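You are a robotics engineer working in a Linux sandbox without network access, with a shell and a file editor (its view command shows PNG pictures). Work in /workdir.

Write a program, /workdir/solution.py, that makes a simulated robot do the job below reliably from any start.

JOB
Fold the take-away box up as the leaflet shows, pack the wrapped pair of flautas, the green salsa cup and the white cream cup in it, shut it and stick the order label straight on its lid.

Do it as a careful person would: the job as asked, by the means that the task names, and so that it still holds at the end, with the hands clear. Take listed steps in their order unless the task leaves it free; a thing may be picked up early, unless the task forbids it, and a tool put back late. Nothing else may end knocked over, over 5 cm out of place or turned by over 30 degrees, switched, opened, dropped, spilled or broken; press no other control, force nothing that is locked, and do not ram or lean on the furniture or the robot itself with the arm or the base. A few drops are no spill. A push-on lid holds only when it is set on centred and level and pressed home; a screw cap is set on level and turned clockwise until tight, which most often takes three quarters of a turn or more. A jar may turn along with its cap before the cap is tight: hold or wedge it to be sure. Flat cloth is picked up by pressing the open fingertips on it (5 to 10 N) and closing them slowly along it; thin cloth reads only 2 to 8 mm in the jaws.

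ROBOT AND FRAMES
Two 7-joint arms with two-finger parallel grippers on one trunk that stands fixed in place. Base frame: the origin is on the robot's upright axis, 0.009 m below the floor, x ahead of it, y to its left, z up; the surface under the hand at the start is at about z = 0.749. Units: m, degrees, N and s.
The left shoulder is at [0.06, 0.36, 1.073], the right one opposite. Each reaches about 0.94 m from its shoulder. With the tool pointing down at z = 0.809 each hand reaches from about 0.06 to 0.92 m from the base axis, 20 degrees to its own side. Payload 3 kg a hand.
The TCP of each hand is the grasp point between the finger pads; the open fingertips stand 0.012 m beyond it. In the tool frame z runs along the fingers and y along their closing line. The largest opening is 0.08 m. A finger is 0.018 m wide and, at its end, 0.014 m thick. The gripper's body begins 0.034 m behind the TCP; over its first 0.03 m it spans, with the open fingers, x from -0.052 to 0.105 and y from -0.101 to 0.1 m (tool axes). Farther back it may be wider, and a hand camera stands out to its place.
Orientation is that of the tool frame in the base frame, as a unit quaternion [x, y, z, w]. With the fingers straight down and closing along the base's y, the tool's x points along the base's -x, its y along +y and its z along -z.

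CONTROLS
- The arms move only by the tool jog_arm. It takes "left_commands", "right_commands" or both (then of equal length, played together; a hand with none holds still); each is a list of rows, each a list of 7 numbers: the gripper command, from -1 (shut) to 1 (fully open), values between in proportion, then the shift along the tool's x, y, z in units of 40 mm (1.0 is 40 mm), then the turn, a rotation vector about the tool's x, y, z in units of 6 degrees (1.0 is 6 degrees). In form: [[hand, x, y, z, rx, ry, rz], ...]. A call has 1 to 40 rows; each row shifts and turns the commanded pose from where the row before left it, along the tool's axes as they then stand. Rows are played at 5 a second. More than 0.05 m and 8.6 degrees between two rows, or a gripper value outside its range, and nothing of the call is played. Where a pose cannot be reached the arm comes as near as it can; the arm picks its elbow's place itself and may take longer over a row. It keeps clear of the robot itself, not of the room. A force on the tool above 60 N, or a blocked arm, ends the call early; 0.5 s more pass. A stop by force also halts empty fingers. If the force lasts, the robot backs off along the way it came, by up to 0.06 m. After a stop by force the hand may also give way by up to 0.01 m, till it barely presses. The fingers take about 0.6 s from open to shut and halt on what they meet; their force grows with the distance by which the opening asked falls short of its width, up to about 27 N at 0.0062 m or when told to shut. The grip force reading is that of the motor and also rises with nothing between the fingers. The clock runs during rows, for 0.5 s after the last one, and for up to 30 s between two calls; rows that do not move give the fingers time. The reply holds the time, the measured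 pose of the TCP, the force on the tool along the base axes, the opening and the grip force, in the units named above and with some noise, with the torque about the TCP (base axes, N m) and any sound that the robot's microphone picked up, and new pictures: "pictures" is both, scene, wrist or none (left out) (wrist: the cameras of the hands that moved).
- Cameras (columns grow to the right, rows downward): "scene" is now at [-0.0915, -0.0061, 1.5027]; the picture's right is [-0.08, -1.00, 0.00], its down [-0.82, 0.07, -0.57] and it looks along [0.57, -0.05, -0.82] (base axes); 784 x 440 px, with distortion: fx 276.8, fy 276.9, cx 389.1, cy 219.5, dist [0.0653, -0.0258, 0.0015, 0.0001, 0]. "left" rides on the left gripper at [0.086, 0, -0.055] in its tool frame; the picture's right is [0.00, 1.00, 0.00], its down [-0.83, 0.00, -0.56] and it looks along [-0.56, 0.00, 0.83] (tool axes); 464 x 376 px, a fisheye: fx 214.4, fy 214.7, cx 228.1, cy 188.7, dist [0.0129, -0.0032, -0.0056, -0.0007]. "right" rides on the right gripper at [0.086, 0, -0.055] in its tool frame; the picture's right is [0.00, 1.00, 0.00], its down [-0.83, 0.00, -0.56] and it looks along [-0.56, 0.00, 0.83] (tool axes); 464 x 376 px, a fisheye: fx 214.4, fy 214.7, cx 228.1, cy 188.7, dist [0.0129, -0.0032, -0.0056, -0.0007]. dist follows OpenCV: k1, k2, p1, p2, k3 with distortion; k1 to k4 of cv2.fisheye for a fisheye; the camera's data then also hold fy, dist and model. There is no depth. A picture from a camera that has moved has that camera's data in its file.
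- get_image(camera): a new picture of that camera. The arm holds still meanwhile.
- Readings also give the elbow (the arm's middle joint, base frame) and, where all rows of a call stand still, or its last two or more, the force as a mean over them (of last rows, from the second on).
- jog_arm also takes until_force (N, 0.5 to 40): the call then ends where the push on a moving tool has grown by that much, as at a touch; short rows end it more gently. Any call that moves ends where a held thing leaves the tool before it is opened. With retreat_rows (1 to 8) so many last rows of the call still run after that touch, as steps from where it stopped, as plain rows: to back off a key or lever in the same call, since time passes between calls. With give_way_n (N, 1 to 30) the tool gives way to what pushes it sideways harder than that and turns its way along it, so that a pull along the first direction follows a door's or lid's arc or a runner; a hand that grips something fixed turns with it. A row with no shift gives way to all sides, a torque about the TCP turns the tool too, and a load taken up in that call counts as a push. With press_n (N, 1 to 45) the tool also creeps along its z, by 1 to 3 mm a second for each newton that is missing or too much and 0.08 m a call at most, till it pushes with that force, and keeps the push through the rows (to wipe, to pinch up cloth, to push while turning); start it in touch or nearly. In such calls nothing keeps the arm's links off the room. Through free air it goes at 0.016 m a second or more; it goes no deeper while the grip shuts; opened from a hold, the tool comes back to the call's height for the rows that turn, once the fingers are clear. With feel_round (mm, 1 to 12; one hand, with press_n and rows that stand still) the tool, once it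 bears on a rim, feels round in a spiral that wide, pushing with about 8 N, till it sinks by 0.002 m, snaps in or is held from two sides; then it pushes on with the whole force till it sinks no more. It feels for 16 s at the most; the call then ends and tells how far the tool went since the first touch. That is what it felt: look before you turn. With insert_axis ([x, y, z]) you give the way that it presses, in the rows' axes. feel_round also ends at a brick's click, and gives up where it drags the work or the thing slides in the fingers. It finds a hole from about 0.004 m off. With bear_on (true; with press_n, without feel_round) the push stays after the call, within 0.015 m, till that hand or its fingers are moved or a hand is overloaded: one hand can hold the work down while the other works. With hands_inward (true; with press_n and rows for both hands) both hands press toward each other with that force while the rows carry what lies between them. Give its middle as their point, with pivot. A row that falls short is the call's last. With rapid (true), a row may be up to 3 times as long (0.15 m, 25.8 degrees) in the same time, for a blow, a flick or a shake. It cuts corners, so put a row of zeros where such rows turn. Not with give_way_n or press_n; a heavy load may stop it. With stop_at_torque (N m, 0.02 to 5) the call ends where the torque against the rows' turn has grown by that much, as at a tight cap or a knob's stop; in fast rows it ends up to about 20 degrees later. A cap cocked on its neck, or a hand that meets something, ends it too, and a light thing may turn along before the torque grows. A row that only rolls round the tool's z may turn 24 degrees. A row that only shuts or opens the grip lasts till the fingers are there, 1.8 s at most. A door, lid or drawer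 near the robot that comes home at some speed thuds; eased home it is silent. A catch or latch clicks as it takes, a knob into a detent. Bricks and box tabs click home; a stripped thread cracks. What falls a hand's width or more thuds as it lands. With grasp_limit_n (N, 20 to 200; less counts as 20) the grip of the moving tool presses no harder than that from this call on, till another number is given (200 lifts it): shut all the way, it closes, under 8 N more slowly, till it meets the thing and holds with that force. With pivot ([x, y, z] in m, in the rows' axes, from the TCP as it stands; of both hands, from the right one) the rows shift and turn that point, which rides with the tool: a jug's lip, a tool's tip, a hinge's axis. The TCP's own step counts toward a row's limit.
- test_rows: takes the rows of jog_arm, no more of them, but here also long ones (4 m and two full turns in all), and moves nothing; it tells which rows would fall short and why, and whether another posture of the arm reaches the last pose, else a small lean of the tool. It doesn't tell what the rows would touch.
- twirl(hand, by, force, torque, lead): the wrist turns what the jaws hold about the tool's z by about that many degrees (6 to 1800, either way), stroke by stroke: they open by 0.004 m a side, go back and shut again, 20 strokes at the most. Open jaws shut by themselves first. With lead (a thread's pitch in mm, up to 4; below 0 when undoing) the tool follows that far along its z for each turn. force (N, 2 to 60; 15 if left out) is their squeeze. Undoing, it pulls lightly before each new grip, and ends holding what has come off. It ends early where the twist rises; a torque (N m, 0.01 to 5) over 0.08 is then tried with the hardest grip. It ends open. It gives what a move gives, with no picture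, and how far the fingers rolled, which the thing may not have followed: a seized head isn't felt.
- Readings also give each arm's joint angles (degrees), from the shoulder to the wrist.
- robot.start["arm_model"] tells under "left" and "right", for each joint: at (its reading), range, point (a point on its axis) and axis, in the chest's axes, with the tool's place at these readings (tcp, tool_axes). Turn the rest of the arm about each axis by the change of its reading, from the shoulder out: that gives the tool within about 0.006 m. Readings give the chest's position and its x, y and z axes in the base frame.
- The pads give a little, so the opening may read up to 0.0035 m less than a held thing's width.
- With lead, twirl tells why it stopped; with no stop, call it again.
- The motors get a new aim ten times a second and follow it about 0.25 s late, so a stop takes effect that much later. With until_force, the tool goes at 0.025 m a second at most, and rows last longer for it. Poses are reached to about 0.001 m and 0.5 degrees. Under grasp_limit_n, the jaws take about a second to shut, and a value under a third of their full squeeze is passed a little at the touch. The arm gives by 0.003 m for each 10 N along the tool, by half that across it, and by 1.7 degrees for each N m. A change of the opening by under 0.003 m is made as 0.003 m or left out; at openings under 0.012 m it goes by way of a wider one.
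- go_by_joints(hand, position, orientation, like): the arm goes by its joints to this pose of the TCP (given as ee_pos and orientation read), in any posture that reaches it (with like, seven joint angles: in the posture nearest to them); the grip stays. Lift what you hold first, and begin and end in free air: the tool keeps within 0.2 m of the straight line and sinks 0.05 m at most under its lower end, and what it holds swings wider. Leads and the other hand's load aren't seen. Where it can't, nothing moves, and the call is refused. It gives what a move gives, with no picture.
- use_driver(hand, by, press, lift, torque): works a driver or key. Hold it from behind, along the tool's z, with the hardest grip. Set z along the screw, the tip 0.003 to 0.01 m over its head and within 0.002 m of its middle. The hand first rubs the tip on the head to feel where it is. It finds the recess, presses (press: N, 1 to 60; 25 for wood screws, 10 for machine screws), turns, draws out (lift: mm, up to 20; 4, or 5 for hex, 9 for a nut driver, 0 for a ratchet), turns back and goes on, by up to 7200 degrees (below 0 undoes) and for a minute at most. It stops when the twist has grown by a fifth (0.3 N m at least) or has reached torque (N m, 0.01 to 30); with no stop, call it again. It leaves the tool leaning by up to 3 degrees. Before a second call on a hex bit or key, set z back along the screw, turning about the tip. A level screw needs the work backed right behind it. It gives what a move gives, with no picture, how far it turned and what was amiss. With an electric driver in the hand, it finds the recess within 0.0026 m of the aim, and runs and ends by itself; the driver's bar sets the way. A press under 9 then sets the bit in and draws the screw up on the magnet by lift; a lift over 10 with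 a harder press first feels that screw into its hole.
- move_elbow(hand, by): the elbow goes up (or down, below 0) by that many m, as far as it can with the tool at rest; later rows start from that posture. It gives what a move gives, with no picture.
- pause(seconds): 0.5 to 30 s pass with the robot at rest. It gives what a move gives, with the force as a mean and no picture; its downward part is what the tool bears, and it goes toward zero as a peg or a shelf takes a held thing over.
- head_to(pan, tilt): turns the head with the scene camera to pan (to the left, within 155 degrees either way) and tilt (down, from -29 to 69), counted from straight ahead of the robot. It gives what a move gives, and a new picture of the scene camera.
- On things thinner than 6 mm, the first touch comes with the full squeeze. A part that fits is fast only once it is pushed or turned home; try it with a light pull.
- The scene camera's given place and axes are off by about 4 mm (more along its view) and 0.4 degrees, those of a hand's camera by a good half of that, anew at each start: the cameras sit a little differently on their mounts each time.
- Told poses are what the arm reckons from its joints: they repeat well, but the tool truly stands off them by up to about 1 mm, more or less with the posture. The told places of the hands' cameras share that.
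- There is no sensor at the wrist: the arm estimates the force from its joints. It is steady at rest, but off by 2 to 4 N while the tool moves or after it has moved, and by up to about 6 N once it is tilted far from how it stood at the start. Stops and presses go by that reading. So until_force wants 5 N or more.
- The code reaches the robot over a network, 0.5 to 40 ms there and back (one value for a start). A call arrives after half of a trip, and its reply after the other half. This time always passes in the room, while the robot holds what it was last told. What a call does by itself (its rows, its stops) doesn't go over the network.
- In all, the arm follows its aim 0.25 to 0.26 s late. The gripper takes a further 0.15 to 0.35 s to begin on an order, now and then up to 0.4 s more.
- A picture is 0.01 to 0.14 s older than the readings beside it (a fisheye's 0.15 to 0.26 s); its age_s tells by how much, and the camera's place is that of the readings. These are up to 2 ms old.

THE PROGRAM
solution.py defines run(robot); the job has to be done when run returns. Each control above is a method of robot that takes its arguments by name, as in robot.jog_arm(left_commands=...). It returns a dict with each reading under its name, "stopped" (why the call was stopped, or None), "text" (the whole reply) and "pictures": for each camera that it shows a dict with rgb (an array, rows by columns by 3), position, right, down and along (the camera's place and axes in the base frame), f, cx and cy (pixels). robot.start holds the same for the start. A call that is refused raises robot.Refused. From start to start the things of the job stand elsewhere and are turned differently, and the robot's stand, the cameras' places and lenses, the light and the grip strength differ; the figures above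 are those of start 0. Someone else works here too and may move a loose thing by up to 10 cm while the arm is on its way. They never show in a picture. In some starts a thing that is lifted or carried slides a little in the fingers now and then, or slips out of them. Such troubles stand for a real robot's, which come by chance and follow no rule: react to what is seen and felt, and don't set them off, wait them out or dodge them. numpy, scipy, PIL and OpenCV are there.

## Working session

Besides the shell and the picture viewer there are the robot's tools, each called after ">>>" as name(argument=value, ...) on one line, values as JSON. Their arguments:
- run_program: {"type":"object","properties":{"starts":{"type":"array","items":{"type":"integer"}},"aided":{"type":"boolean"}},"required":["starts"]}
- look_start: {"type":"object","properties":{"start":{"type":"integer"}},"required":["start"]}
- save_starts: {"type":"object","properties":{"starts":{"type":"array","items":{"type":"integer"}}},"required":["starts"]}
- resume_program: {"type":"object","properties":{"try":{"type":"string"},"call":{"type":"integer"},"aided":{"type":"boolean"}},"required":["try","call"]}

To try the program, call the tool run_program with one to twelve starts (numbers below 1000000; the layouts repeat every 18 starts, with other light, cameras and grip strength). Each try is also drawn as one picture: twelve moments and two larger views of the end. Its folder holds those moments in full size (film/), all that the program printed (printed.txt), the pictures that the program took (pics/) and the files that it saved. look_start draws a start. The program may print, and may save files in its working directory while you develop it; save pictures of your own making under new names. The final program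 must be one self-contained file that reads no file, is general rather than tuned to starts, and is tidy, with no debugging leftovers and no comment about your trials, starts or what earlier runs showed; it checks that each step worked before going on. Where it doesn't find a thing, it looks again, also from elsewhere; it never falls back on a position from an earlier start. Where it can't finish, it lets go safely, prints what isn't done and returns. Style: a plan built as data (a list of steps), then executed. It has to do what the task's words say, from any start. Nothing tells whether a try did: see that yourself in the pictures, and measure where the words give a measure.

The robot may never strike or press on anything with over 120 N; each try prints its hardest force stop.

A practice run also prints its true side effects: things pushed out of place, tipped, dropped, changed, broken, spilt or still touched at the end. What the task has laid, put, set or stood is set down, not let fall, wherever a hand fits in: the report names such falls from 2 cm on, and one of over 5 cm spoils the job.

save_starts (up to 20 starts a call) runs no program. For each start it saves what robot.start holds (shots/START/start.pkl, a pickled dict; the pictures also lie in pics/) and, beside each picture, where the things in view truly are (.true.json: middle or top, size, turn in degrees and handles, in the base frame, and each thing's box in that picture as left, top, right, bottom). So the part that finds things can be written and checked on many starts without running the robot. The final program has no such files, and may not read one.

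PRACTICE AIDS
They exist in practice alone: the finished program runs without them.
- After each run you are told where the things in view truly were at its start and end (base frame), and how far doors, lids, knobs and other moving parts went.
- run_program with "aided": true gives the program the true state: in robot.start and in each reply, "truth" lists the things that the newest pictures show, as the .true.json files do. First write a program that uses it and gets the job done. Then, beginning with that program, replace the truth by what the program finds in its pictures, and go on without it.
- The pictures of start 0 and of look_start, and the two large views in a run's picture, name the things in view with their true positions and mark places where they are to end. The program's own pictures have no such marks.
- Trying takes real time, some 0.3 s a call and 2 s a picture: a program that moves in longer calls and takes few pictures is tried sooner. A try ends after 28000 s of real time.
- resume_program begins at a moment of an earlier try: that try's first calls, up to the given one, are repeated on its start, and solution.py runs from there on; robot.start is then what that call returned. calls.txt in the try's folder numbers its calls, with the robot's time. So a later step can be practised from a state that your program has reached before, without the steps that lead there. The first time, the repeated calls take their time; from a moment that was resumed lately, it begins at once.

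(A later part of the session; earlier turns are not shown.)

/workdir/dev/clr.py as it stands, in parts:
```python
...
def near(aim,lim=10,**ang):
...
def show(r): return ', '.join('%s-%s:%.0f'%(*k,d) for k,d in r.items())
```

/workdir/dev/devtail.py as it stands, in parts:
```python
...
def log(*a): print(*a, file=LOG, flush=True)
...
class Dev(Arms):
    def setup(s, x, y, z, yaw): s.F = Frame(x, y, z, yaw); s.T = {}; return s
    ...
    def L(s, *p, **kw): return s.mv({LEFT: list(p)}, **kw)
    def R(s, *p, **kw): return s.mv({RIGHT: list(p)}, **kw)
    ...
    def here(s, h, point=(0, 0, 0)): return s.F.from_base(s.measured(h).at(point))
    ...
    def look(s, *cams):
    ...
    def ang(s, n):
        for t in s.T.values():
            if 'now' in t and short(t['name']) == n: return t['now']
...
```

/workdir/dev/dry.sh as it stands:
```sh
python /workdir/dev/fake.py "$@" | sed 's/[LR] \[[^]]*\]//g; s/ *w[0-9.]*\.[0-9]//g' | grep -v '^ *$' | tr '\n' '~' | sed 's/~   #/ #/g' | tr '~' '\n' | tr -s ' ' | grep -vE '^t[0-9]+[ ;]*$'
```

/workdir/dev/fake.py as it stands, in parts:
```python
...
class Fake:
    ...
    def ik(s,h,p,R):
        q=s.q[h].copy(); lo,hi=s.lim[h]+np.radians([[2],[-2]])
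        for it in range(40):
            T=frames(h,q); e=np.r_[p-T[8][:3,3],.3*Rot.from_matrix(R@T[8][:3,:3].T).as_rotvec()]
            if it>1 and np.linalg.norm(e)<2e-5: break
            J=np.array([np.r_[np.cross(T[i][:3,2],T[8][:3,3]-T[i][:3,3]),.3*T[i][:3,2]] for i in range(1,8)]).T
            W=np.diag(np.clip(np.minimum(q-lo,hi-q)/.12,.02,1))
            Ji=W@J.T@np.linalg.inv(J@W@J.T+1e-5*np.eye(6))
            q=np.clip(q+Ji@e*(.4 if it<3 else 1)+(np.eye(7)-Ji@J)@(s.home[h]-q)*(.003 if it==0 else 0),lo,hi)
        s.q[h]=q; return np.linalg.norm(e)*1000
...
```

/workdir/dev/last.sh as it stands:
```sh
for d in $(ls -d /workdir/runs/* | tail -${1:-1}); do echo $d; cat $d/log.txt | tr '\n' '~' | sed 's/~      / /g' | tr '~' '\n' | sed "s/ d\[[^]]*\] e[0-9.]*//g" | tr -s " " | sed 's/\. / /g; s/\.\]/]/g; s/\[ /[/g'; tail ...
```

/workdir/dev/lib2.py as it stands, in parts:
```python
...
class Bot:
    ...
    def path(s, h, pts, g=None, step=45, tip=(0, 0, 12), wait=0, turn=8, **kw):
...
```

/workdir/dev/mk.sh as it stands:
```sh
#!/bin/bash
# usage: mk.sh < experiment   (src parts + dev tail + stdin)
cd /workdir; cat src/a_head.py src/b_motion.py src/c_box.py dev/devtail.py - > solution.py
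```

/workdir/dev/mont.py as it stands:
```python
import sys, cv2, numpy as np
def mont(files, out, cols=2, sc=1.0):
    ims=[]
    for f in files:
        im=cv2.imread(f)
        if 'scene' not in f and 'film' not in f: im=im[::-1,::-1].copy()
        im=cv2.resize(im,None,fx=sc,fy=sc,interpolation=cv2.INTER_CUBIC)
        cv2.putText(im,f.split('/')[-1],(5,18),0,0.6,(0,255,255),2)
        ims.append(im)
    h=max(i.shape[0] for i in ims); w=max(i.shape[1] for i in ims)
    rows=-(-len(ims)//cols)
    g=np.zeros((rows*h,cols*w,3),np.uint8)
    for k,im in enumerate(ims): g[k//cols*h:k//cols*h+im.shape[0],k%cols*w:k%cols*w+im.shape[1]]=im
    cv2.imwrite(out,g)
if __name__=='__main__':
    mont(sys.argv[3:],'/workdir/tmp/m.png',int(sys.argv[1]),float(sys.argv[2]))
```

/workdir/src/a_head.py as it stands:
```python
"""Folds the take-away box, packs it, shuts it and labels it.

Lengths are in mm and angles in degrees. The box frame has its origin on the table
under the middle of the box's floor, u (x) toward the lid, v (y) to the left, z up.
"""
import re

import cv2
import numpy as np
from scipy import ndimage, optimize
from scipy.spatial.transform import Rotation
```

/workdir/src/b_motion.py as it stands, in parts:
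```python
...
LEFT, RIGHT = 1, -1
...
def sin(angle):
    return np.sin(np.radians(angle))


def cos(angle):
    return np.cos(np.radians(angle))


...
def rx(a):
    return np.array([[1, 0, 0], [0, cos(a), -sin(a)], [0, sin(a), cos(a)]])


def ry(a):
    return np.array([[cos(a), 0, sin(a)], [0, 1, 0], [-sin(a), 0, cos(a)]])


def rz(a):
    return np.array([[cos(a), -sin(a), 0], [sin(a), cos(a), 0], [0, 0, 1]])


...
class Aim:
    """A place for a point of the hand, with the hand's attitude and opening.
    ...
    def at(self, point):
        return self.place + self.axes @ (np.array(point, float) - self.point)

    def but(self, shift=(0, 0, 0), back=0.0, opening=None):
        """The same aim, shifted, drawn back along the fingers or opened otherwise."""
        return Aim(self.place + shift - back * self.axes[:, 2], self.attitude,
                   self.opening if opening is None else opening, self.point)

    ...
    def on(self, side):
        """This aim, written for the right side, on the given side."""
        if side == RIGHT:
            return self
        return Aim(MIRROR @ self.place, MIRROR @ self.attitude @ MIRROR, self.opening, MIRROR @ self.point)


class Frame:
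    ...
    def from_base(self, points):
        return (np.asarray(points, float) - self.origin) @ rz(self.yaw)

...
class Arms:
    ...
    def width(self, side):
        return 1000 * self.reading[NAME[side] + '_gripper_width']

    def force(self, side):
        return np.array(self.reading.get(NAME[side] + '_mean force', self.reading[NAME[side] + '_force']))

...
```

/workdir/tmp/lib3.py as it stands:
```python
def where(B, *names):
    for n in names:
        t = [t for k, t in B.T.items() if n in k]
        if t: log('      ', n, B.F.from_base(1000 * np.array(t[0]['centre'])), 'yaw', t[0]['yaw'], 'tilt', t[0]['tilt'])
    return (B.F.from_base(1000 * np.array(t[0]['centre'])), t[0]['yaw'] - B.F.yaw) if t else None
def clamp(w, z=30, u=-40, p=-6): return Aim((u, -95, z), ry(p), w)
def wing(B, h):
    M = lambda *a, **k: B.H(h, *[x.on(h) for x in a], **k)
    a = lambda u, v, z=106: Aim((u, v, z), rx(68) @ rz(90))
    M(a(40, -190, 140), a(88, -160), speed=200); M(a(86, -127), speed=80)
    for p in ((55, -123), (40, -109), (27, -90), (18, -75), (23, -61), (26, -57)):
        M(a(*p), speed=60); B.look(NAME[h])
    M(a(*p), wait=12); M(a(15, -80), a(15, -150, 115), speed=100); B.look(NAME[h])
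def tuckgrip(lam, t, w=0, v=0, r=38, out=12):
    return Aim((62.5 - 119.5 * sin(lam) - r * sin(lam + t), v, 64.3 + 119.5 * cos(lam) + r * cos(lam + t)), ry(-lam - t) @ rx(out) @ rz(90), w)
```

```bash
cd /workdir && tail -3 runs/052_start14/calls.txt | cut -c1-200
sed -i 's#| tr -s " " |#| tr -s " " | sed -E "$CUT" |#' dev/last.sh; sed -i '1i CUT=${CUT:-s/xxxx//}' dev/last.sh
cat > dev/late.sh <<'E'
CUT='s/ (FW|BW|[LR](BE|FE|IW|OW|WT))[=*][0-9]+//g' /workdir/dev/last.sh "$@"
E
chmod +x dev/late.sh
cat > tmp/e53.py <<'E'
def main(robot):
    B = Dev(robot).setup(451, -39, 740, 0)
    B.R(clamp(30), wait=3); B.R(clamp(30).but((0, 0, 60)), Aim((-60, -220, 170), rx(25) @ rz(70), 80), speed=120)
    c = B.F.from_base((502, 328, 760)); yaw = -78
    grip = lambda c, Rf, w: Aim(np.array(c) + Rf @ (0, 0, -5), Rf, w)
    B.L(Aim((20, 200, 200), rz(-80), 80), grip(c, rz(yaw), 80).but((0, 0, 120)))
    for dz in (80, 50, 30, 30):
        B.look('left'); c, yaw = where(B, 'flautas'); B.L(grip(c, rz(yaw), 76).but((0, 0, dz)), speed=80)
    B.look('left'); c, yaw = where(B, 'flautas')
    B.L(grip(c, rz(yaw), 76), speed=50); B.look('left')
    B.L(grip(c, rz(yaw), 0), wait=5, grasp_limit_n=20); B.look('left'); log(B.reading['left_grasp_force'])
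    B.L(grip(c, rz(yaw), 0).but((0, 0, 90)), speed=120); B.look('left'); where(B, 'flautas')
    Rp = rz(-90) @ rx(-8)
    B.L(grip((-12, 150, 110), Rp, 0), grip((-12, 0, 110), Rp, 0), speed=150); B.look('left', 'right'); where(B, 'flautas')
    B.L(grip((0, 0, 75), Rp, 0), grip((0, 0, 40), Rp, 0), speed=60)
    for z in (34, 30, 27, 24):
        B.L(grip((0, 0, z), Rp, 0), speed=20, wait=2); B.look('right'); where(B, 'flautas')
        if B.force(LEFT)[2] > 6: break
    B.L(grip((0, 0, z), Rp, 58), wait=4); B.look('right'); where(B, 'flautas')
    B.L(grip((-4, 0, 100), Rp, 58), speed=80); B.look('left'); where(B, 'flautas')
    up = lambda u, v, z, w: Aim((u, v, z), np.eye(3), w)
    B.L(up(-43, 0, 90, 60)); B.L(up(-43, 0, 26, 60), speed=60)
    B.L(up(-43, 0, 8, 60), speed=10, until_force=5); z0 = B.here(LEFT)[2]; log(z0)
    B.L(up(-43, 0, z0 + 3, 60))
    for u in (-25, -10, 2):
        B.L(up(u, 0, z0 + 3, 60), speed=40); B.look('left'); where(B, 'flautas')
    B.L(up(-10, 0, z0 + 3, 60), up(-10, 0, 100, 80), speed=100)
    for name, v in (('green', -31), ('white', 31)):
        B.L(Aim((-40, 250, 120), rz(-78), 80)); B.look('left'); c, _ = where(B, name)
        for dz in (80, 30, 25):
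            B.L(Aim(c + (0, 0, dz), rz(-78), 80), speed=120); B.look('left'); c, _ = where(B, name)
        B.L(Aim(c + (0, 0, 3), rz(-78), 80), speed=50); B.L(Aim(c + (0, 0, 3), rz(-78), 0), wait=5); B.look('left'); w = B.width(LEFT)
        B.L(Aim(c + (0, 0, 90), rz(-78), 0), up(-24, v, 105, 0), speed=150); B.look('left'); where(B, name)
        B.L(up(-24, v, 30, 0), speed=60); B.L(up(-24, v, max(z0 + 2, 19), 0), speed=20, wait=1); B.look('left'); where(B, name)
        B.L(up(-24, v, max(z0 + 2, 19), w + 8), wait=4); B.L(up(-24, v, 38, w + 8), speed=50); B.look('left'); where(B, name)
        if v < 0:
            B.L(up(-24, 20, 38, 0), speed=50, wait=2); B.L(up(-24, 20, z0 + 3, 0), up(-24, -9, z0 + 3, 0), speed=40); B.L(up(-24, 0, z0 + 3, 0), up(-24, 0, 100, 0), speed=80); B.look('left'); where(B, name)
        else: B.L(up(-24, v, 110, w + 8), speed=80)
    B.look('left', 'right', 'scene'); where(B, 'flautas', 'green', 'white')
E
cat tmp/lib.py tmp/lib3.py tmp/e53.py | dev/mk.sh; python - <<'E'
import sys; sys.path.insert(0,'dev')
from clr import *
A=dict(front=90,back=90,lid=-59,tuck=70,left_wing=82,right_wing=82,left_outer=90,right_outer=90,left_top=82,right_top=82,left_inner=98,right_inner=98,left_front_ear=90,left_back_ear=90,right_front_ear=90,right_back_ear=90)
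Rp=rz(-90)@rx(-8); print(Rp[:,2])
for c in ((-12,150,110),(-12,100,110),(-12,0,110),(0,0,75),(0,0,40),(0,0,30)):
    print(c,show(near(Aim(np.array(c)+Rp@(0,0,-5),Rp,50),**A)))
E
```

```text
245 272.5 s get_image
246 272.5 s get_image
247 272.5 s get_image
[0.1 0.  1. ]
(-12, 150, 110) 
(-12, 100, 110) body-left wing:0
(-12, 0, 110) 
(0, 0, 75) body-lid:10
(0, 0, 40) body-back:8, body-lid:0, fA-back:6, fA-lid:7
(0, 0, 30) body-back:0, body-lid:0, fA-back:5, fA-lid:5
```

```bash
cd /workdir && sed -i 's/rz(-90) @ rx(-8)/rz(-90) @ rx(8)/; s/grip((-12, 150, 110), Rp, 0), grip((-12, 0, 110), Rp, 0)/grip((-30, 150, 130), Rp, 0), grip((-20, 0, 125), Rp, 0)/' tmp/e53.py; cat tmp/lib.py tmp/lib3.py tmp/e53.py | dev/mk.sh
```

```text
(no output)
```

>>> resume_program(try="052_start14", call=247, aided=true)

```text
start 14: the program ran to its end; ended at 368 s after 89 calls; force stops 0; side effects: none; picture: runs/053_start14/film.png
truly, at the start (base frame, m): take-away box middle [0.506, -0.002, 0.741], turned -96.0 degrees; wrapped pair of flautas middle [0.502, 0.328, 0.76], turned -78.0 degrees; take-away box inside top [0.509, -0.003, 0.743], turned -96.0 degrees; green salsa cup middle [0.4, 0.346, 0.76], turned -78.0 degrees; white cream cup middle [0.415, 0.272, 0.76], turned -78.0 degrees; order label middle [0.583, -0.401, 0.815], turned -75.0 degrees; take-away box right wall top middle [0.487, -0.166, 0.741], turned to 0.0 degrees (shut 90.0, open 0.0); take-away box right outer wall middle [0.491, -0.131, 0.741], turned to 0.0 degrees (shut 90.0, open 0.0); take-away box right inner wall middle [0.483, -0.2, 0.741], turned to 0.0 degrees (shut 90.0, open 0.0); take-away box left inner wall middle [0.528, 0.196, 0.741], turned to 0.0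 degrees (shut 90.0, open 0.0); pink prep board middle [0.447, 0.317, 0.743], turned -78.0 degrees; take-away box right back ear middle [0.583, -0.134, 0.741], turned to 0.0 degrees (shut 90.0, open 0.0); take-away box left wall top middle [0.524, 0.162, 0.741], turned to 0.0 degrees (shut 90.0, open 0.0); take-away box left outer wall middle [0.52, 0.127, 0.741], turned to 0.0 degrees (shut 90.0, open 0.0); take-away box right front ear middle [0.401, -0.113, 0.741], turned to -0.0 degrees (shut 90.0, open 0.0); take-away box left front ear middle [0.428, 0.13, 0.741], turned to -0.0 degrees (shut 90.0, open 0.0)
truly, at the end (base frame, m): take-away box middle [0.454, -0.04, 0.741], turned -90.0 degrees; wrapped pair of flautas middle [0.482, -0.041, 0.756], turned -90.0 degrees; take-away box inside top [0.458, -0.04, 0.743], turned -90.0 degrees; green salsa cup middle [0.428, -0.083, 0.755], turned 2.0 degrees; white cream cup middle [0.427, -0.009, 0.769], turned 39.0 degrees; order label middle [0.583, -0.401, 0.815], turned -75.0 degrees; take-away box left wall top middle [0.454, 0.055, 0.805], turned to 83.2 degrees (shut 90.0, open 0.0); take-away box front wall middle [0.393, -0.04, 0.772], turned to 90.1 degrees (shut 90.0, open 0.0); take-away box left inner wall middle [0.454, 0.051, 0.774], turned to 96.1 degrees (shut 90.0, open 0.0); take-away box left outer wall middle [0.454, 0.059, 0.773], turned to 89.6 degrees (shut 90.0, open 0.0); take-away box back wall middle [0.516, -0.04, 0.773], turned to 89.9 degrees (shut 90.0, open 0.0); take-away box left lid wing middle [0.555, 0.051, 0.856], turned to 81.6 degrees (shut 90.0, open 0.0); take-away box right wall top middle [0.454, -0.135, 0.805], turned to 79.8 degrees (shut 90.0, open 0.0); take-away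 box lid middle [0.567, -0.04, 0.835], turned to -58.6 degrees (shut 90.0, open 0.0); take-away box right inner wall middle [0.454, -0.131, 0.774], turned to 99.5 degrees (shut 90.0, open 0.0); take-away box right outer wall middle [0.454, -0.138, 0.773], turned to 89.6 degrees (shut 90.0, open 0.0)
truly, parts that move: take-away box right wall top turns from 90 (shut) to 0 (open) degrees: 0 at the start, 0 to 80.3 on the way, 79.8 at the end; take-away box right outer wall turns from 90 (shut) to 0 (open) degrees: 0 at the start, 0 to 90.3 on the way, 89.6 at the end; take-away box right inner wall turns from 90 (shut) to 0 (open) degrees: 0 at the start, 0 to 100.6 on the way, 99.5 at the end; take-away box left inner wall turns from 90 (shut) to 0 (open) degrees: 0 at the start, 0 to 97.3 on the way, 96.1 at the end; take-away box right back ear turns from 90 (shut) to 0 (open) degrees: 0 at the start, 0 to 89.6 on the way, 89.6 at the end; take-away box left wall top turns from 90 (shut) to 0 (open) degrees: 0 at the start, 0 to 83.4 on the way, 83.2 at the end; take-away box left outer wall turns from 90 (shut) to 0 (open) degrees: 0 at the start, 0 to 90.4 on the way, 89.6 at the end; take-away box right front ear turns from 90 (shut) to 0 (open) degrees: -0 at the start, -0 to 89.6 on the way, 89.6 at the end
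```

```bash
cd /workdir && dev/late.sh | sed -E 's/ [LR]LW=8[123]//g; s/ TF=70//; s/ L=-59//'
```

```text
/workdir/runs/053_start14
t274 R [-40 -95 30] w30.4 F[1.3 0.3 -0.6] 
t277 R [-60 -220 170] w79.9 F[-1.1 -0.5 0.7] 
t280 L [51 367 135] w79.9 F[0.4 0.5 -0.8] box [0 0 1] y0 t0 flautas [51 367 20] yaw -78.0 tilt 0
t282 L [51 367 95] w75.9 F[1.3 -0.6 -0.7] box [0 0 1] y0 t0 flautas [51 367 20] yaw -78.0 tilt 0
t283 L [51 367 65] w75.9 F[-0.4 -0.1 -0.7] box [0 0 1] y0 t0 flautas [24 353 20] yaw -79.0 tilt 0
t284 L [24 353 45] w75.9 F[0.5 0.5 -0.1] box [0 0 1] y0 t0 flautas [24 353 20] yaw -79.0 tilt 0
t285 L [24 353 45] w75.9 F[0.5 0.5 -0.2] box [0 0 1] y0 t0 flautas [24 353 20] yaw -79.0 tilt 0
t286 L [24 353 15] w75.7 F[1.9 6.9 38.8] box [0 0 1] y0 t0
t291 L [24 353 15] w47.7 F[0.5 0.9 4.7] box [0 0 1] y0 t0
15.5
t292 L [24 353 105] w47.7 F[0.3 0.9 -1.9] box [0 0 1] y0 t0 flautas [23 352 109] yaw -79.0 tilt 0
t296 L [-19.3 0 120 ] w47.7 F[1.1 1 -1.2] box [0 0 1] y0 t0 flautas [-20 -1 123] yaw -90.0 tilt 8
t298 L [0.7 0 35 ] w47.7 F[-0.1 0.5 -1.1] 
t299 L [0.7 0 29 ] w47.7 F[0.6 0.5 -0.6] box [0 0 1] y0 t0 flautas [1 0 32] yaw -90.0 tilt 8
t300 L [0.7 0 25 ] w47.7 F[-0 2.1 5.7] box [0 0 1] y0 t0 flautas [1 -1 30] yaw -90.0 tilt 8
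t302 L [0.7 0 22 ] w47.7 F[-0.4 2.2 10.2] box [0 0 1] y0 t0 flautas [1 -1 30] yaw -90.0 tilt 7
t304 L [0.7 0 22 ] w57.9 F[0.7 0.1 0.6] box [0 0 1] y0 t0 flautas [2 -1 16] yaw -90.0 tilt 0
t306 L [-3.3 0 95 ] w57.9 F[-1 0.8 0.1] box [0 0 1] y0 t0 flautas [2 -1 16] yaw -90.0 tilt 0
t308 L [-43 0 90] w60.7 F[0.1 0 -0.6] 
t311 L [-43 0 26] w60.7 F[0 0.5 -0.2] 
t312 L [-43 0 8] w60.7 F[-1.3 0.8 -0.9] stopped in row 5 (left hand): TOUCH's line, as far along as the tool got
20.30011999831993
t313 L [-43 0 23.3] w60.7 F[0.4 2.1 -1.3] 
t314 L [-25 0 23.3] w60.7 F[-0.6 -0.5 1.4] box [0 -1 1] y0 t0 flautas [6 -2 16] yaw -90.0 tilt 0
t315 L [-10 0 23.3] w60.7 F[-2.6 0.3 6.3] box [2 -1 1] y0 t0 flautas [20 -2 15] yaw -90.0 tilt 0
t316 L [2 0 23.3] w60.9 F[-4.3 1.7 15.9] box [3 -1 1] y0 t0 flautas [31 -2 15] yaw -90.0 tilt 0
t318 L [-10 0 100] w79.9 F[0.1 0.2 -0.3] 
t320 L [-40 250 120] w79.9 F[1 0 0.2] box [3 -1 1] y0 t0 green [-51 385 20] yaw -78.0 tilt 0
t322 L [-51 385 100] w79.9 F[0.2 0.5 -0.3] box [3 -1 1] y0 t0 green [-51 385 20] yaw -78.0 tilt 0
t323 L [-51 385 50] w79.9 F[0.4 0.3 -1.2] box [3 -1 1] y0 t0 green [-51 385 20] yaw -78.0 tilt 0
t324 L [-51 385 45] w79.9 F[0.1 0.7 -0.3] box [3 -1 1] y0 t0 green [-51 385 20] yaw -78.0 tilt 0
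t325 L [-51 385 23] w79.9 F[0.1 1 -0.1] 
t329 L [-51 385 23] w54.1 F[0.5 1 -0.8] box [3 -1 1] y0 t0
t334 L [-24 -31 105] w54.1 F[0.3 -0.8 0.5] box [3 -1 1] y0 t0 green [-25 -31 100] yaw -1.0 tilt 0
t336 L [-24 -31 30] w54.1 F[-0.9 0.3 -0.7] 
t338 L [-24 -31 22.3] w54.1 F[0.8 -0.8 -0.1] box [3 -1 1] y0 t0 green [-25 -31 18] yaw 0.0 tilt 0
t339 L [-24 -31 22.3] w62.0 F[0.8 -0.8 0.2] 
t340 L [-24 -31 38] w62.0 F[-0.2 1 -1 ] box [3 -1 1] y0 t0 green [-25 -31 15] yaw 0.0 tilt 0
t342 L [-24 20 38] w35.2 F[0.4 -0.3 -0.6] 
t344 L [-24 -9 23.3] w5.3 F[-1.1 1.9 10.1] 
t346 L [-24 0 100] w0.0 F[0.8 -0.2 0.1] box [3 -1 1] y0 t0 green [-23 -44 15] yaw 2.0 tilt 0
t349 L [-40 250 120] w79.6 F[0.6 -0.9 0.3] box [3 -1 1] y0 t0 white [-33 317 33] yaw -39.0 tilt 78
t350 L [-33 317 113] w79.6 F[0.4 0.5 0.2] box [3 -1 1] y0 t0 white [-33 317 33] yaw -39.0 tilt 78
t351 L [-33 317 63] w79.6 F[0.7 1.3 0.5] box [3 -1 1] y0 t0 white [-33 317 33] yaw -39.0 tilt 78
t352 L [-33 317 58] w79.6 F[1 0.5 0.9] box [3 -1 1] y0 t0 white [-33 317 33] yaw -39.0 tilt 78
t353 L [-33 317 36] w79.6 F[-0.4 0.1 -0.1] 
t357 L [-33 317 36] w54.8 F[-0.3 -0 -0.2] box [3 -1 1] y0 t0
t360 L [-24 31 105] w54.8 F[0.3 0.9 -0.8] box [3 -1 1] y0 t0 white [-26 29 101] yaw 38.0 tilt 78
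t362 L [-24 31 30] w54.8 F[0.1 2 4.4] 
t363 L [-24 31 22.3] w54.8 F[-3.7 6.3 23.5] box [3 -1 1] y0 t0 white [-24 29 29] yaw 38.0 tilt 78
t365 L [-24 31 22.3] w62.7 F[0.9 0.9 0.5] 
t366 L [-24 31 38] w62.7 F[0.6 0.1 -0.9] box [3 -1 1] y0 t0 white [-24 30 29] yaw 39.0 tilt 79
t368 L [-24 31 110] w62.7 F[0.5 0.2 -0.1] box [3 -1 1] y0 t0 flautas [31 -2 16] yaw -90.0 tilt 0 green [-23 -44 15] yaw 2.0 tilt 0 white [-24 30 29] yaw 39.0 tilt 79
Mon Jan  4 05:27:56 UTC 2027
```

```bash
cd /workdir && grep -n ' 34[56]\.' runs/053_start14/calls.txt | cut -c1-100
cat >> tmp/lib3.py <<'E'
def lidpoint(lam, a): return np.array([62 - (119.5 - a) * sin(lam) + 1.3 * cos(lam), 0, 64.3 + (119.5 - a) * cos(lam) + 1.3 * sin(lam)])
def hook(lam, a, lean, w, v=-10): return Aim(lidpoint(lam, a) + (0, v, 0), ry(lean) @ rz(90), w, (0, -w / 2, 0))
def vblock(lam, t, a=45, r=42):
    d = np.array([62 - 119.5 * sin(lam) - r * sin(lam + t) + 1.3 * cos(lam + t), 0, 64.3 + 119.5 * cos(lam) + r * cos(lam + t) + 1.3 * sin(lam + t)]) - lidpoint(lam, a)
    return hook(lam, a, np.degrees(np.arctan2(d[2], -d[0])), np.linalg.norm(d))
E
cat > tmp/e54.py <<'E'
def main(robot):
    B = Dev(robot).setup(454, -40, 740, 0)
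    M = lambda *a, **k: B.L(*[x.on(LEFT) for x in a], **k)
    B.R(clamp(30).but((0, -70, 100)), clamp(30).but((0, 0, 60))); B.R(clamp(24, z=34), speed=60); B.R(clamp(0, z=34), wait=3)
    h0 = hook(-59, 14, 42, 80).but((3, 0, -5))
    M(Aim((-30, -180, 230), rz(60), 80), h0.but(back=75)); M(h0, speed=80); B.look('left')
    for lam in (-40, -20, -3):
        M(hook(lam, 14, 42, 80), speed=80); B.look('left')
    M(hook(-3, 14, 42, 50), speed=40, ease=True, wait=1); B.look('left')
    M(vblock(-3, 110), speed=50); B.look('left')
    B.R(clamp(24, z=34), wait=3); B.R(clamp(24).but((-5, 0, 50)), Aim((-70, -220, 150), rx(25) @ rz(60), 80), speed=120); B.look('left', 'right')
    for lam in (12, 20, 28, 36, 45, 55, 62, 69):
        M(vblock(lam, 110), speed=40); B.look('left', 'right')
    M(hook(70, 40, -5, 50), speed=40); B.look('left', 'right')
    for lam in (78, 85, 88, 90, 91.5):
        M(hook(lam, 35, 8, 50), speed=25, wait=2); B.look('left', 'right')
    M(hook(lam, 35, 8, 50).but((0, 0, 60)), speed=60); B.look('left', 'right', 'scene')
E
cat tmp/lib.py tmp/lib3.py tmp/e54.py | dev/mk.sh;  Q="052 053" J=1 dev/dry.sh 14; python - <<'E'
import sys; sys.path.insert(0,'dev')
from clr import *
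exec(open('tmp/lib3.py').read())
a=hook(0,14,0,80); print(a.at((0,0,0)),a.place)
for l in (-3,30,69): a=vblock(l,110); print(a.opening,a.attitude[:,2])
E
```

```text
312:312 346.0 s jog_arm
313:313 346.0 s get_image
t3 joint:8(r4) arms:0(body/body) [-7, 8, 35, 155, -28, 15, 55]
t4 arms:-18(body/w7) [6, 19, 18, 150, -52, 10, 74]
t6 arms:-18(body/w7) [6, 19, 18, 150, -52, 10, 74]
t9 arms:1(fB/body) joint:2(l7) IK:-1076() [60, 97, -162, 158, -162, -31, -207]
t11 table:-30(lcam) joint:2(l7) IK:-1220() [162, -97, -162, 8, -162, -31, -207]
t12 table:-30(lcam) joint:2(l7) IK:-899() [162, -97, -162, 8, -162, -31, -207]
t13 table:-30(lcam) joint:2(l7) IK:-913() [162, -97, -162, 8, -162, -31, -207]
t14 table:-30(lcam) joint:2(l7) IK:-925() [162, -97, -162, 8, -162, -31, -207]
t15 table:-30(lcam) joint:2(l7) IK:-923() [162, -97, -162, 8, -162, -31, -207]
t17 table:-30(lcam) joint:2(l7) IK:-917() [162, -97, -162, 8, -162, -31, -207]
t18 table:-30(lcam) joint:2(l7) [6, 19, 18, 150, -52, 10, 74]
t20 table:-30(lcam) joint:2(l7) [-20, -19, 32, 165, 58, 42, -97]
t21 table:-30(lcam) joint:2(l7) IK:-912() [162, -97, -162, 8, -162, -31, -207]
t22 table:-30(lcam) joint:2(l7) IK:-931() [162, -97, -162, 8, -162, -31, -207]
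t23 table:-21(lcam) joint:2(l4) IK:-887() [162, -97, -162, 8, -162, -31, -184]
t24 table:-30(lcam) joint:2(l7) IK:-979() [162, -97, -162, 8, -162, -31, -207]
t25 table:-30(lcam) joint:2(l7) IK:-1013() [162, -97, -162, 8, -162, -31, -207]
t26 table:-31(lbody) joint:2(l4) IK:-966() [162, -97, -162, 8, -162, -31, -179]
t27 table:-28(lbody) joint:2(l4) IK:-991() [162, -97, -162, 8, -162, -31, -172]
t28 table:-33(lbody) joint:2(l4) IK:-1024() [162, -97, -162, 8, -162, -31, -164]
t29 table:-28(lbody) joint:2(l4) IK:-993() [162, -97, -162, 8, -162, -31, -195]
t31 table:-28(lbody) joint:2(l4) IK:-899() [162, -97, -162, 8, -162, -31, -182]
t32 table:-21(lbody) joint:2(l4) IK:-899() [162, -97, -162, 8, -162, -31, -183]
t33 table:-20(lbody) joint:2(l4) IK:-899() [162, -97, -162, 8, -162, -31, -184]
t34 table:-20(lbody) joint:2(l4) IK:-899() [162, -97, -162, 8, -162, -31, -184]
t35 table:-19(lbody) joint:2(l4) IK:-899() [162, -97, -162, 8, -162, -31, -184]
t37 table:-26(lbody) joint:2(l4) IK:-905() [162, -97, -162, 8, -162, -31, -176]
[ 23.3 -10.  169.8] [ 63.3 -10.  169.8]
52.08894659268113 [0.7 0.  0.8]
52.08894659268112 [0.1 0.  1. ]
52.08894659268111 [-0.5  0.   0.9]
```

```bash
cd /workdir && cat dev/jl.py; python dev/jl.py 053 L | awk 'NR%4==0' | cut -c1-120; cat dev/kin.py
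```

```text
import sys,glob,re
d=sorted(glob.glob('/workdir/runs/%s*'%sys.argv[1]))[-1]
J=[l for l in open(d+'/joints.txt')]; i=0
for l in open(d+'/log.txt'):
    if l[0]!='t': continue
    for m in re.finditer(r'([LR]) (\[[^]]*\])',l):
        if len(sys.argv)<3 or m[1]==sys.argv[2]: print(l.split()[0],m[1],re.sub(r'\.\d?| +',' ',m[2]).replace('  ',' '),[round(x) for x in eval(J[i][J[i].rfind('['):])])
        i+=1
t284 L [ 24 353 45 ] [40, 17, -27, 151, 30, 16, -93]
t292 L [ 24 353 105 ] [50, 5, -42, 153, 8, 23, -78]
t300 L [ 0 0 25 ] [64, 32, -16, 127, 8, 17, -47]
t308 L [-43 0 90 ] [84, 24, -34, 130, 25, 32, 32]
t314 L [-25 0 23 ] [76, 34, -25, 126, 32, 26, 25]
t320 L [-40 250 120 ] [61, -6, -40, 160, -9, 24, -49]
t325 L [-51 385 23 ] [40, 16, -25, 160, 52, 8, -114]
t338 L [-24 -31 22 ] [77, 37, -26, 121, 32, 29, 28]
t344 L [-24 -9 23 ] [77, 34, -26, 124, 32, 27, 26]
t351 L [-33 317 63 ] [62, 9, -42, 160, 26, 14, -84]
t360 L [-24 31 105 ] [84, 20, -37, 133, 22, 33, 30]
t366 L [-24 31 38 ] [77, 30, -29, 131, 33, 26, 22]
import numpy as np, pickle, cv2
from scipy.spatial.transform import Rotation as Rot
from scipy.spatial import ConvexHull
# Franka modified DH
DH=[(0,.333,0),(0,0,-90),(0,.316,90),(.0825,0,90),(-.0825,.384,-90),(0,0,90),(.088,0,90)]
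BASE={'left':np.array([.06,.36,.74]),'right':np.array([.06,-.36,.74])}
SG={'left':np.array([-1,1,-1,-1,-1,-1,-1]),'right':np.array([1,1,1,-1,1,-1,1])}
OFF=np.array([0,0,0,0,0,180,45.])
def to_q(h,read): return np.radians(SG[h]*np.array(read)+OFF)
def to_read(h,q): return (np.degrees(q)-OFF)*SG[h]
def frames(h,q):
    T=np.eye(4); T[:3,3]=BASE[h]; out=[T]
    for (a,d,al),t in zip(DH,q):
        ca,sa=np.cos(np.radians(al)),np.sin(np.radians(al)); c,s=np.cos(t),np.sin(t)
        T=T@np.array([[c,-s,0,a],[s*ca,c*ca,-sa,-d*sa],[s*sa,c*sa,ca,d*ca],[0,0,0,1]]); out.append(T)
    E=np.eye(4); E[:3,:3]=Rot.from_euler('z',135,degrees=True).as_matrix(); E[2,3]=.207
    out.append(T@E); return out
if __name__=='__main__':
  np.set_printoptions(precision=4,suppress=True)
  for i in (0,3):
    s=pickle.load(open(f'/workdir/shots/{i}/start.pkl','rb'))
    for h in BASE:
        T=frames(h,to_q(h,s['arm_model'][h]['at']))
        print(h,T[-1][:3,3],s[h+'_ee_pos'],Rot.from_matrix(T[-1][:3,:3]).as_quat(),T[4][:3,3],s[h+'_elbow'],s['arm_model'][h]['range'][6])
  for h,r in (('left',[3.2, 36.9, 24.7, 125.3, 51.1, 18.2, -122.3]),('right',[79.6, 29.8, -24.3, 140.4, 44.8, 16.8, 20.5])):
        T=frames(h,to_q(h,r)); print(T[-1][:3,3],Rot.from_matrix(T[-1][:3,:3]).as_quat())
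```

```bash
cd /workdir && python - <<'E'
s=open('dev/fake.py').read()
s=s.replace("q=np.clip(q+Ji@e*(.4 if it<3 else 1)+","dq=Ji@e; dq*=min(1,.15/(np.abs(dq).max()+1e-9))\n            q=np.clip(q+dq*(.4 if it<3 else 1)+")
open('dev/fake.py','w').write(s)
E
sed -i 's/M(Aim((-30, -180, 230), rz(60), 80)/M(Aim((40, -200, 230), ry(15) @ rz(80), 80)/' tmp/e54.py; cat tmp/lib.py tmp/lib3.py tmp/e54.py | dev/mk.sh;  Q="052 053" J=1 dev/dry.sh 14
```

```text
t3 joint:8(r4) arms:0(body/body) [-7, 8, 35, 155, -28, 15, 55]
t4 arms:-18(body/w7) [6, 19, 18, 150, -52, 10, 74]
t6 arms:-18(body/w7) [6, 19, 18, 150, -52, 10, 74]
t10 arms:-1(body/w7) IK:-29() [24, 67, 10, 33, 12, 117, -57]
t11 joint:2(l4) IK:-65() [29, 89, 24, 8, -1, 127, -53]
t12 arms:0(fB/body) table:-22(lbody) joint:2(l4) IK:-252() [36, 97, 31, 8, -7, 144, -52]
t13 arms:1(fB/body) table:-22(lbody) joint:2(l4) IK:-253() [22, 97, -20, 8, 60, 142, -31]
t14 table:-2(lbody) joint:2(l4) IK:-268() [22, 97, -16, 8, 62, 146, -24]
t16 table:-2(lbody) joint:2(l4) IK:-265() [22, 97, -17, 8, 60, 144, -27]
t17 table:-8(lbody) joint:2(l4) IK:-254() [23, 97, -15, 8, 56, 143, -29]
t18 table:-8(lbody) joint:2(l4) [6, 19, 18, 150, -52, 10, 74]
t21 table:-8(lbody) joint:2(l4) [-19, -19, 32, 165, 58, 41, -97]
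t22 table:-6(lbody) joint:2(l4) IK:-341() [21, 97, -14, 8, 55, 146, -22]
t23 table:1(lbody) joint:2(l4) IK:-392() [20, 97, -15, 8, 54, 148, -18]
t24 table:5(lbody) joint:2(l4) IK:-442() [19, 97, -15, 8, 54, 149, -15]
t25 joint:2(l4) IK:-492() [18, 97, -16, 8, 53, 151, -13]
t25 joint:2(l4) IK:-548() [17, 97, -16, 8, 51, 153, -10]
t26 joint:2(l4) IK:-610() [15, 97, -17, 8, 49, 155, -8]
t27 joint:2(l4) IK:-654() [14, 97, -18, 8, 48, 157, -7]
t28 joint:2(l4) IK:-698() [13, 97, -19, 8, 46, 158, -6]
t29 joint:2(l4) IK:-666() [16, 97, -16, 8, 54, 153, -9]
t31 joint:2(l4) IK:-518() [19, 97, -14, 8, 56, 151, -11]
t32 joint:2(l4) IK:-466() [19, 97, -14, 8, 55, 150, -11]
t34 joint:2(l4) IK:-464() [19, 97, -14, 8, 55, 150, -11]
t35 joint:2(l4) IK:-463() [19, 97, -14, 8, 55, 150, -11]
t36 joint:2(l4) IK:-463() [19, 97, -14, 8, 54, 150, -11]
t37 joint:2(l4) IK:-477() [19, 97, -14, 8, 59, 152, -8]
```

```bash
cd /workdir && cat > tmp/e54.py <<'E'
def main(robot):
    B = Dev(robot).setup(454, -40, 740, 0)
    M = lambda *a, **k: B.L(*[x.on(LEFT) for x in a], **k)
    M(Aim((60, -200, 230), rz(20), 60))
    B.R(clamp(30).but((20, -70, 100)), clamp(30).but((0, 0, 60))); B.R(clamp(24, z=34), speed=60); B.R(clamp(0, z=34), wait=3)
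    pull = lambda lam: Aim(lidpoint(lam, 0) + (0, -20, -14), ry(5), 60, (9, 0, 0))
    M(pull(-59).but((18, 0, 100))); M(pull(-59).but((18, 0, 0)), speed=100); B.look('left')
    for lam in (-45, -30, -15, 0):
        M(pull(lam), speed=80); B.look('left')
    M(pull(0), wait=10); M(pull(-15), pull(-30), pull(-42), pull(-42).but((0, 0, 75)), speed=120); B.look('left', 'right', 'scene')
    rest = B.ang('L') or -25
    h0 = hook(rest, 12, 22, 80).but((6, 0, 0))
    M(h0.but((0, 0, 60))); M(h0, speed=80); B.look('left')
    M(hook(-3, 14, 38, 80), speed=80); B.look('left')
    M(hook(-3, 14, 38, 50), speed=40, ease=True, wait=1); B.look('left')
    M(vblock(-3, 110), speed=50); B.look('left')
    B.R(clamp(24, z=34), wait=3); B.R(clamp(24).but((-5, 0, 50)), Aim((-30, -220, 150), rx(25) @ rz(70), 80), speed=120); B.look('left', 'right')
    for lam in (12, 20, 28, 36, 45, 55, 62, 69):
        M(vblock(lam, 110), speed=40); B.look('left', 'right')
    M(hook(70, 40, -5, 50), speed=40); B.look('left', 'right')
    for lam in (78, 85, 88, 90, 91.5):
        M(hook(lam, 35, 8, 50), speed=25, wait=2); B.look('left', 'right')
        if B.force(LEFT)[2] > 25: break
    M(hook(lam, 35, 8, 50).but((0, 0, 60)), speed=60); B.look('left', 'right', 'scene')
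E
cat tmp/lib.py tmp/lib3.py tmp/e54.py | dev/mk.sh;  Q="052 053" J=1 dev/dry.sh 14
```

```text
t2 joint:8(r4) [75, -3, -51, 135, -3, 47, 6]
t4 joint:9(r4) [0, 7, 29, 155, -25, 15, 53]
t6 [11, 18, 14, 150, -48, 9, 71]
t7 [11, 18, 13, 150, -48, 9, 71]
t9 [61, 42, -39, 82, 29, 71, 17]
t10 [58, 49, -34, 84, 32, 61, 15]
t11 [63, 42, -36, 93, 30, 59, 16]
t12 [67, 37, -37, 99, 28, 58, 18]
t13 [71, 32, -38, 105, 26, 57, 20]
t14 [74, 27, -39, 111, 25, 54, 22]
t17 [73, 27, -37, 111, 23, 54, 23]
t19 [63, 34, -35, 93, 23, 65, 21]
t22 [49, 28, -17, 91, 20, 82, -63]
t23 [49, 32, -16, 94, 21, 75, -65]
t24 [44, 35, -13, 88, 26, 92, -65]
t26 [43, 37, -12, 85, 26, 93, -65]
t27 [42, 41, -11, 84, 27, 93, -66]
t29 [12, 18, 13, 150, -47, 9, 71]
t31 [-21, -11, 31, 159, 53, 39, -105]
t33 [49, 29, -12, 103, 22, 71, -64]
t33 [53, 24, -13, 112, 19, 60, -62]
t34 [56, 20, -14, 120, 15, 49, -58]
t35 [60, 18, -15, 126, 10, 38, -52]
t36 [66, 18, -19, 133, 0, 26, -42]
t37 [78, 20, -29, 137, -15, 15, -25]
t38 [91, 25, -42, 139, -25, 8, -12]
t39 [104, 34, -53, 141, -27, 1, -3]
t40 [60, 19, -12, 134, 0, 24, -40]
t42 [51, 21, -4, 128, 12, 37, -53]
t43 [51, 22, -3, 128, 12, 36, -53]
t44 [51, 22, -3, 128, 12, 35, -53]
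t45 [50, 23, -3, 128, 12, 35, -53]
t47 [50, 23, -2, 128, 12, 35, -53]
t48 [50, 15, -3, 129, 10, 42, -51]
```

```bash
cd /workdir && sed -i 's/M(vblock(lam, 110), speed=40)/M(vblock(lam, 110, 45 + max(0, lam - 36) * .6), speed=40, ease=True)/; s/hook(70, 40, -5, 50)/hook(70, 55, 8, 60)/' tmp/e54.py; cat tmp/lib.py tmp/lib3.py tmp/e54.py | dev/mk.sh
```

```text
(no output)
```

>>> resume_program(try="053_start14", call=313, aided=true)

```text
start 14: the program ran to its end; ended at 388 s after 50 calls; force stops 1, the hardest at 70 N; side effects: order box lid is still touched; order box flap is still touched; picture: runs/054_start14/film.png
truly, at the start (base frame, m): take-away box middle [0.506, -0.002, 0.741], turned -96.0 degrees; wrapped pair of flautas middle [0.502, 0.328, 0.76], turned -78.0 degrees; take-away box inside top [0.509, -0.003, 0.743], turned -96.0 degrees; green salsa cup middle [0.4, 0.346, 0.76], turned -78.0 degrees; white cream cup middle [0.415, 0.272, 0.76], turned -78.0 degrees; order label middle [0.583, -0.401, 0.815], turned -75.0 degrees; take-away box right wall top middle [0.487, -0.166, 0.741], turned to 0.0 degrees (shut 90.0, open 0.0); take-away box right outer wall middle [0.491, -0.131, 0.741], turned to 0.0 degrees (shut 90.0, open 0.0); take-away box right inner wall middle [0.483, -0.2, 0.741], turned to 0.0 degrees (shut 90.0, open 0.0); take-away box left inner wall middle [0.528, 0.196, 0.741], turned to 0.0 degrees (shut 90.0, open 0.0); pink prep board middle [0.447, 0.317, 0.743], turned -78.0 degrees; take-away box right back ear middle [0.583, -0.134, 0.741], turned to 0.0 degrees (shut 90.0, open 0.0); take-away box left wall top middle [0.524, 0.162, 0.741], turned to 0.0 degrees (shut 90.0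, open 0.0); take-away box left outer wall middle [0.52, 0.127, 0.741], turned to 0.0 degrees (shut 90.0, open 0.0); take-away box right front ear middle [0.401, -0.113, 0.741], turned to -0.0 degrees (shut 90.0, open 0.0); take-away box left front ear middle [0.428, 0.13, 0.741], turned to -0.0 degrees (shut 90.0, open 0.0)
truly, at the end (base frame, m): take-away box middle [0.408, -0.041, 0.741], turned -90.0 degrees; wrapped pair of flautas middle [0.437, -0.043, 0.756], turned -90.0 degrees; take-away box inside top [0.412, -0.041, 0.743], turned -90.0 degrees; green salsa cup middle [0.385, -0.084, 0.755], turned 2.0 degrees; white cream cup middle [0.418, 0.278, 0.773], turned -39.0 degrees; order label middle [0.583, -0.401, 0.815], turned -75.0 degrees; take-away box tuck flap middle [0.444, -0.041, 0.921], turned to 98.2 degrees (shut 90.0, open 0.0); take-away box lid middle [0.47, -0.042, 0.864], turned to -2.6 degrees (shut 90.0, open 0.0); take-away box left lid wing middle [0.448, 0.049, 0.866], turned to 81.6 degrees (shut 90.0, open 0.0); take-away box right lid wing middle [0.446, -0.132, 0.866], turned to 81.1 degrees (shut 90.0, open 0.0); take-away box back wall middle [0.469, -0.042, 0.773], turned to 91.0 degrees (shut 90.0, open 0.0); take-away box left wall top middle [0.409, 0.054, 0.805], turned to 83.2 degrees (shut 90.0, open 0.0); take-away box right wall top middle [0.407, -0.136, 0.805], turned to 79.4 degrees (shut 90.0, open 0.0); take-away box left inner wall middle [0.409, 0.05, 0.774], turned to 96.1 degrees (shut 90.0, open 0.0); take-away box left outer wall middle [0.409, 0.057, 0.773], turned to 89.6 degrees (shut 90.0, open 0.0); take-away box front wall middle [0.346, -0.041, 0.772], turned to 90.1 degrees (shut 90.0, open 0.0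)
truly, parts that move: take-away box right wall top turns from 90 (shut) to 0 (open) degrees: 0 at the start, 0 to 79.9 on the way, 79.4 at the end; take-away box right outer wall turns from 90 (shut) to 0 (open) degrees: 0 at the start, 0 to 90 on the way, 89.7 at the end; take-away box right inner wall turns from 90 (shut) to 0 (open) degrees: 0 at the start, 0 to 101 on the way, 99.9 at the end; take-away box left inner wall turns from 90 (shut) to 0 (open) degrees: 0 at the start, 0 to 96.2 on the way, 96.1 at the end; take-away box right back ear turns from 90 (shut) to 0 (open) degrees: 0 at the start, 0 to 89.6 on the way, 89.6 at the end; take-away box left wall top turns from 90 (shut) to 0 (open) degrees: 0 at the start, 0 to 83.2 on the way, 83.2 at the end; take-away box left outer wall turns from 90 (shut) to 0 (open) degrees: 0 at the start, 0 to 89.6 on the way, 89.6 at the end; take-away box right front ear turns from 90 (shut) to 0 (open) degrees: -0 at the start, -0 to 89.6 on the way, 89.6 at the end
```

```bash
cd /workdir && dev/late.sh
```

```text
/workdir/runs/054_start14
t348 L [60 200 230] w60.5 F[-0.2 -0.6 -0.9] 
t351 R [-40 -95 90] w29.7 F[-0.1 -0.7 -1 ] 
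t352 R [-40 -95 34] w23.8 F[0.1 -0.9 2.2] 
t354 R [-40 -95 34] w9.2 F[0.1 -1 2.5] 
t356 L [183.1 20 210.7] w60.5 F[0.7 0.4 -1.1] 
t359 L [183.1 20 110.7] w60.5 F[0.6 0.2 -1.3] box [0 -1 1] y0 t0 L=-58 LLW=82 RLW=82 TF=70
t360 L [147.4 20 133.9] w60.5 F[7.8 0.4 4.3] box [-3 -1 1] y0 t0 L=-51 LLW=82 RLW=82 TF=70
t361 L [122.9 20 153.1] w60.5 F[2.7 0.1 1.1] box [-1 0 1] y0 t0 L=-33 LLW=82 RLW=82 TF=70
t362 L [94.2 20 165.4] w60.5 F[1.8 0 -1.7] box [-1 0 1] y0 t0 L=-18 LLW=82 RLW=82 TF=70
t363 L [63.3 20 169.8] w60.5 F[2.1 -0.8 -0.3] box [-1 -1 1] y0 t0 L=-2 LLW=82 RLW=82 TF=70
t365 L [63.3 20 169.8] w60.5 F[2.1 -0.7 -0.5] 
t368 L [142.9 20 213.2] w60.5 F[0.8 0.1 -0.3] box [0 -1 1] y0 t0 L=-24 LLW=82 RLW=82 TF=70
t371 L [113.1 10 221.9] w80.1 F[1.5 -0.1 -1.1] 
t372 L [113.1 10 161.9] w80.1 F[2.2 -0.5 -1.6] box [0 -1 1] y0 t0 L=-24 LLW=82 TF=70
t374 L [68.8 10 169.6] w80.1 F[2.5 -1.3 -1.7] box [-1 0 1] y0 t0 L=-5 LLW=82 TF=70
t375 L [68.8 10 169.6] w65.8 F[2.9 -1.1 -2.5] box [-1 0 1] y0 t0 L=-9 LLW=82 TF=72
t377 L [67.2 10 138.6] w63.4 F[15.2 1.3 21.7] box [-4 -1 1] y1 t0 L=-18 LLW=82 TF=94
t379 R [-40 -95 34] w24.4 F[-2 -2.2 0.4] 
t382 R [-30 -220 150] w80.1 F[-0.9 -1.4 0.3] box [-37 1 6] y-1 t4 L=-39 LLW=82 RLW=81 TF=119
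t383 L [47.8 10 137.4] w51.5 F[3.1 -1.4 -1.1] box [-44 0 1] y-1 t0 L=-21 LLW=82 RLW=81 TF=121
t384 L [37.7 10 134.8] w51.5 F[2.3 0.4 0.4] box [-46 -1 1] y-1 t0 L=-16 LLW=82 RLW=81 TF=121
t385 L [28.2 10 130.7] w51.3 F[2.6 2.8 12.3] box [-46 0 1] y0 t0 L=-11 LLW=82 RLW=81 TF=91
t386 L [19.3 10 125.3] w51.3 F[1.3 7 27.9] box [-46 0 1] y0 t0 L=-5 LLW=82 RLW=81 TF=93
t388 L [14.1 10 114.1] w55.2 F[-0.7 13.1 52.7] box [-46 0 1] y0 t0 LLW=82 RLW=81 TF=108
t388 L [11.1 10 101.6] w60.3 F[0.5 0 1.8] stopped in row 2 (left hand): the force on the tool passed its limit at 70 N (the readings are from after the stop); the commanded pose is now the measured one
TROUBLE stopped in row 2 (left hand): the force on the tool passed its limit at 70 N (the readings are from after the stop); the commanded pose is now the measured one
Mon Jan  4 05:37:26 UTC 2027
```

```bash
cd /workdir && ls runs/054_start14/pics/*.png | tr '\n' ' ' | sed 's#runs/054_start14/pics/##g'; f=($(ls runs/054_start14/pics/*_left.png)); python dev/mont.py 3 1.1 ${f[0]} ${f[1]} ${f[6]} ${f[7]} ${f[8]} ${f[9]}
```

```text
360_left.png 367_left.png 369_left.png 372_left.png 374_left.png 376_left.png 379_left.png 380_right.png 381_scene.png 384_left.png 386_left.png 388_left.png 390_left.png 393_left.png 394_right.png 397_left.png 398_right.png 400_left.png 401_right.png 403_left.png 404_right.png 406_left.png 407_right.png 410_left.png 411_right.png 
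```

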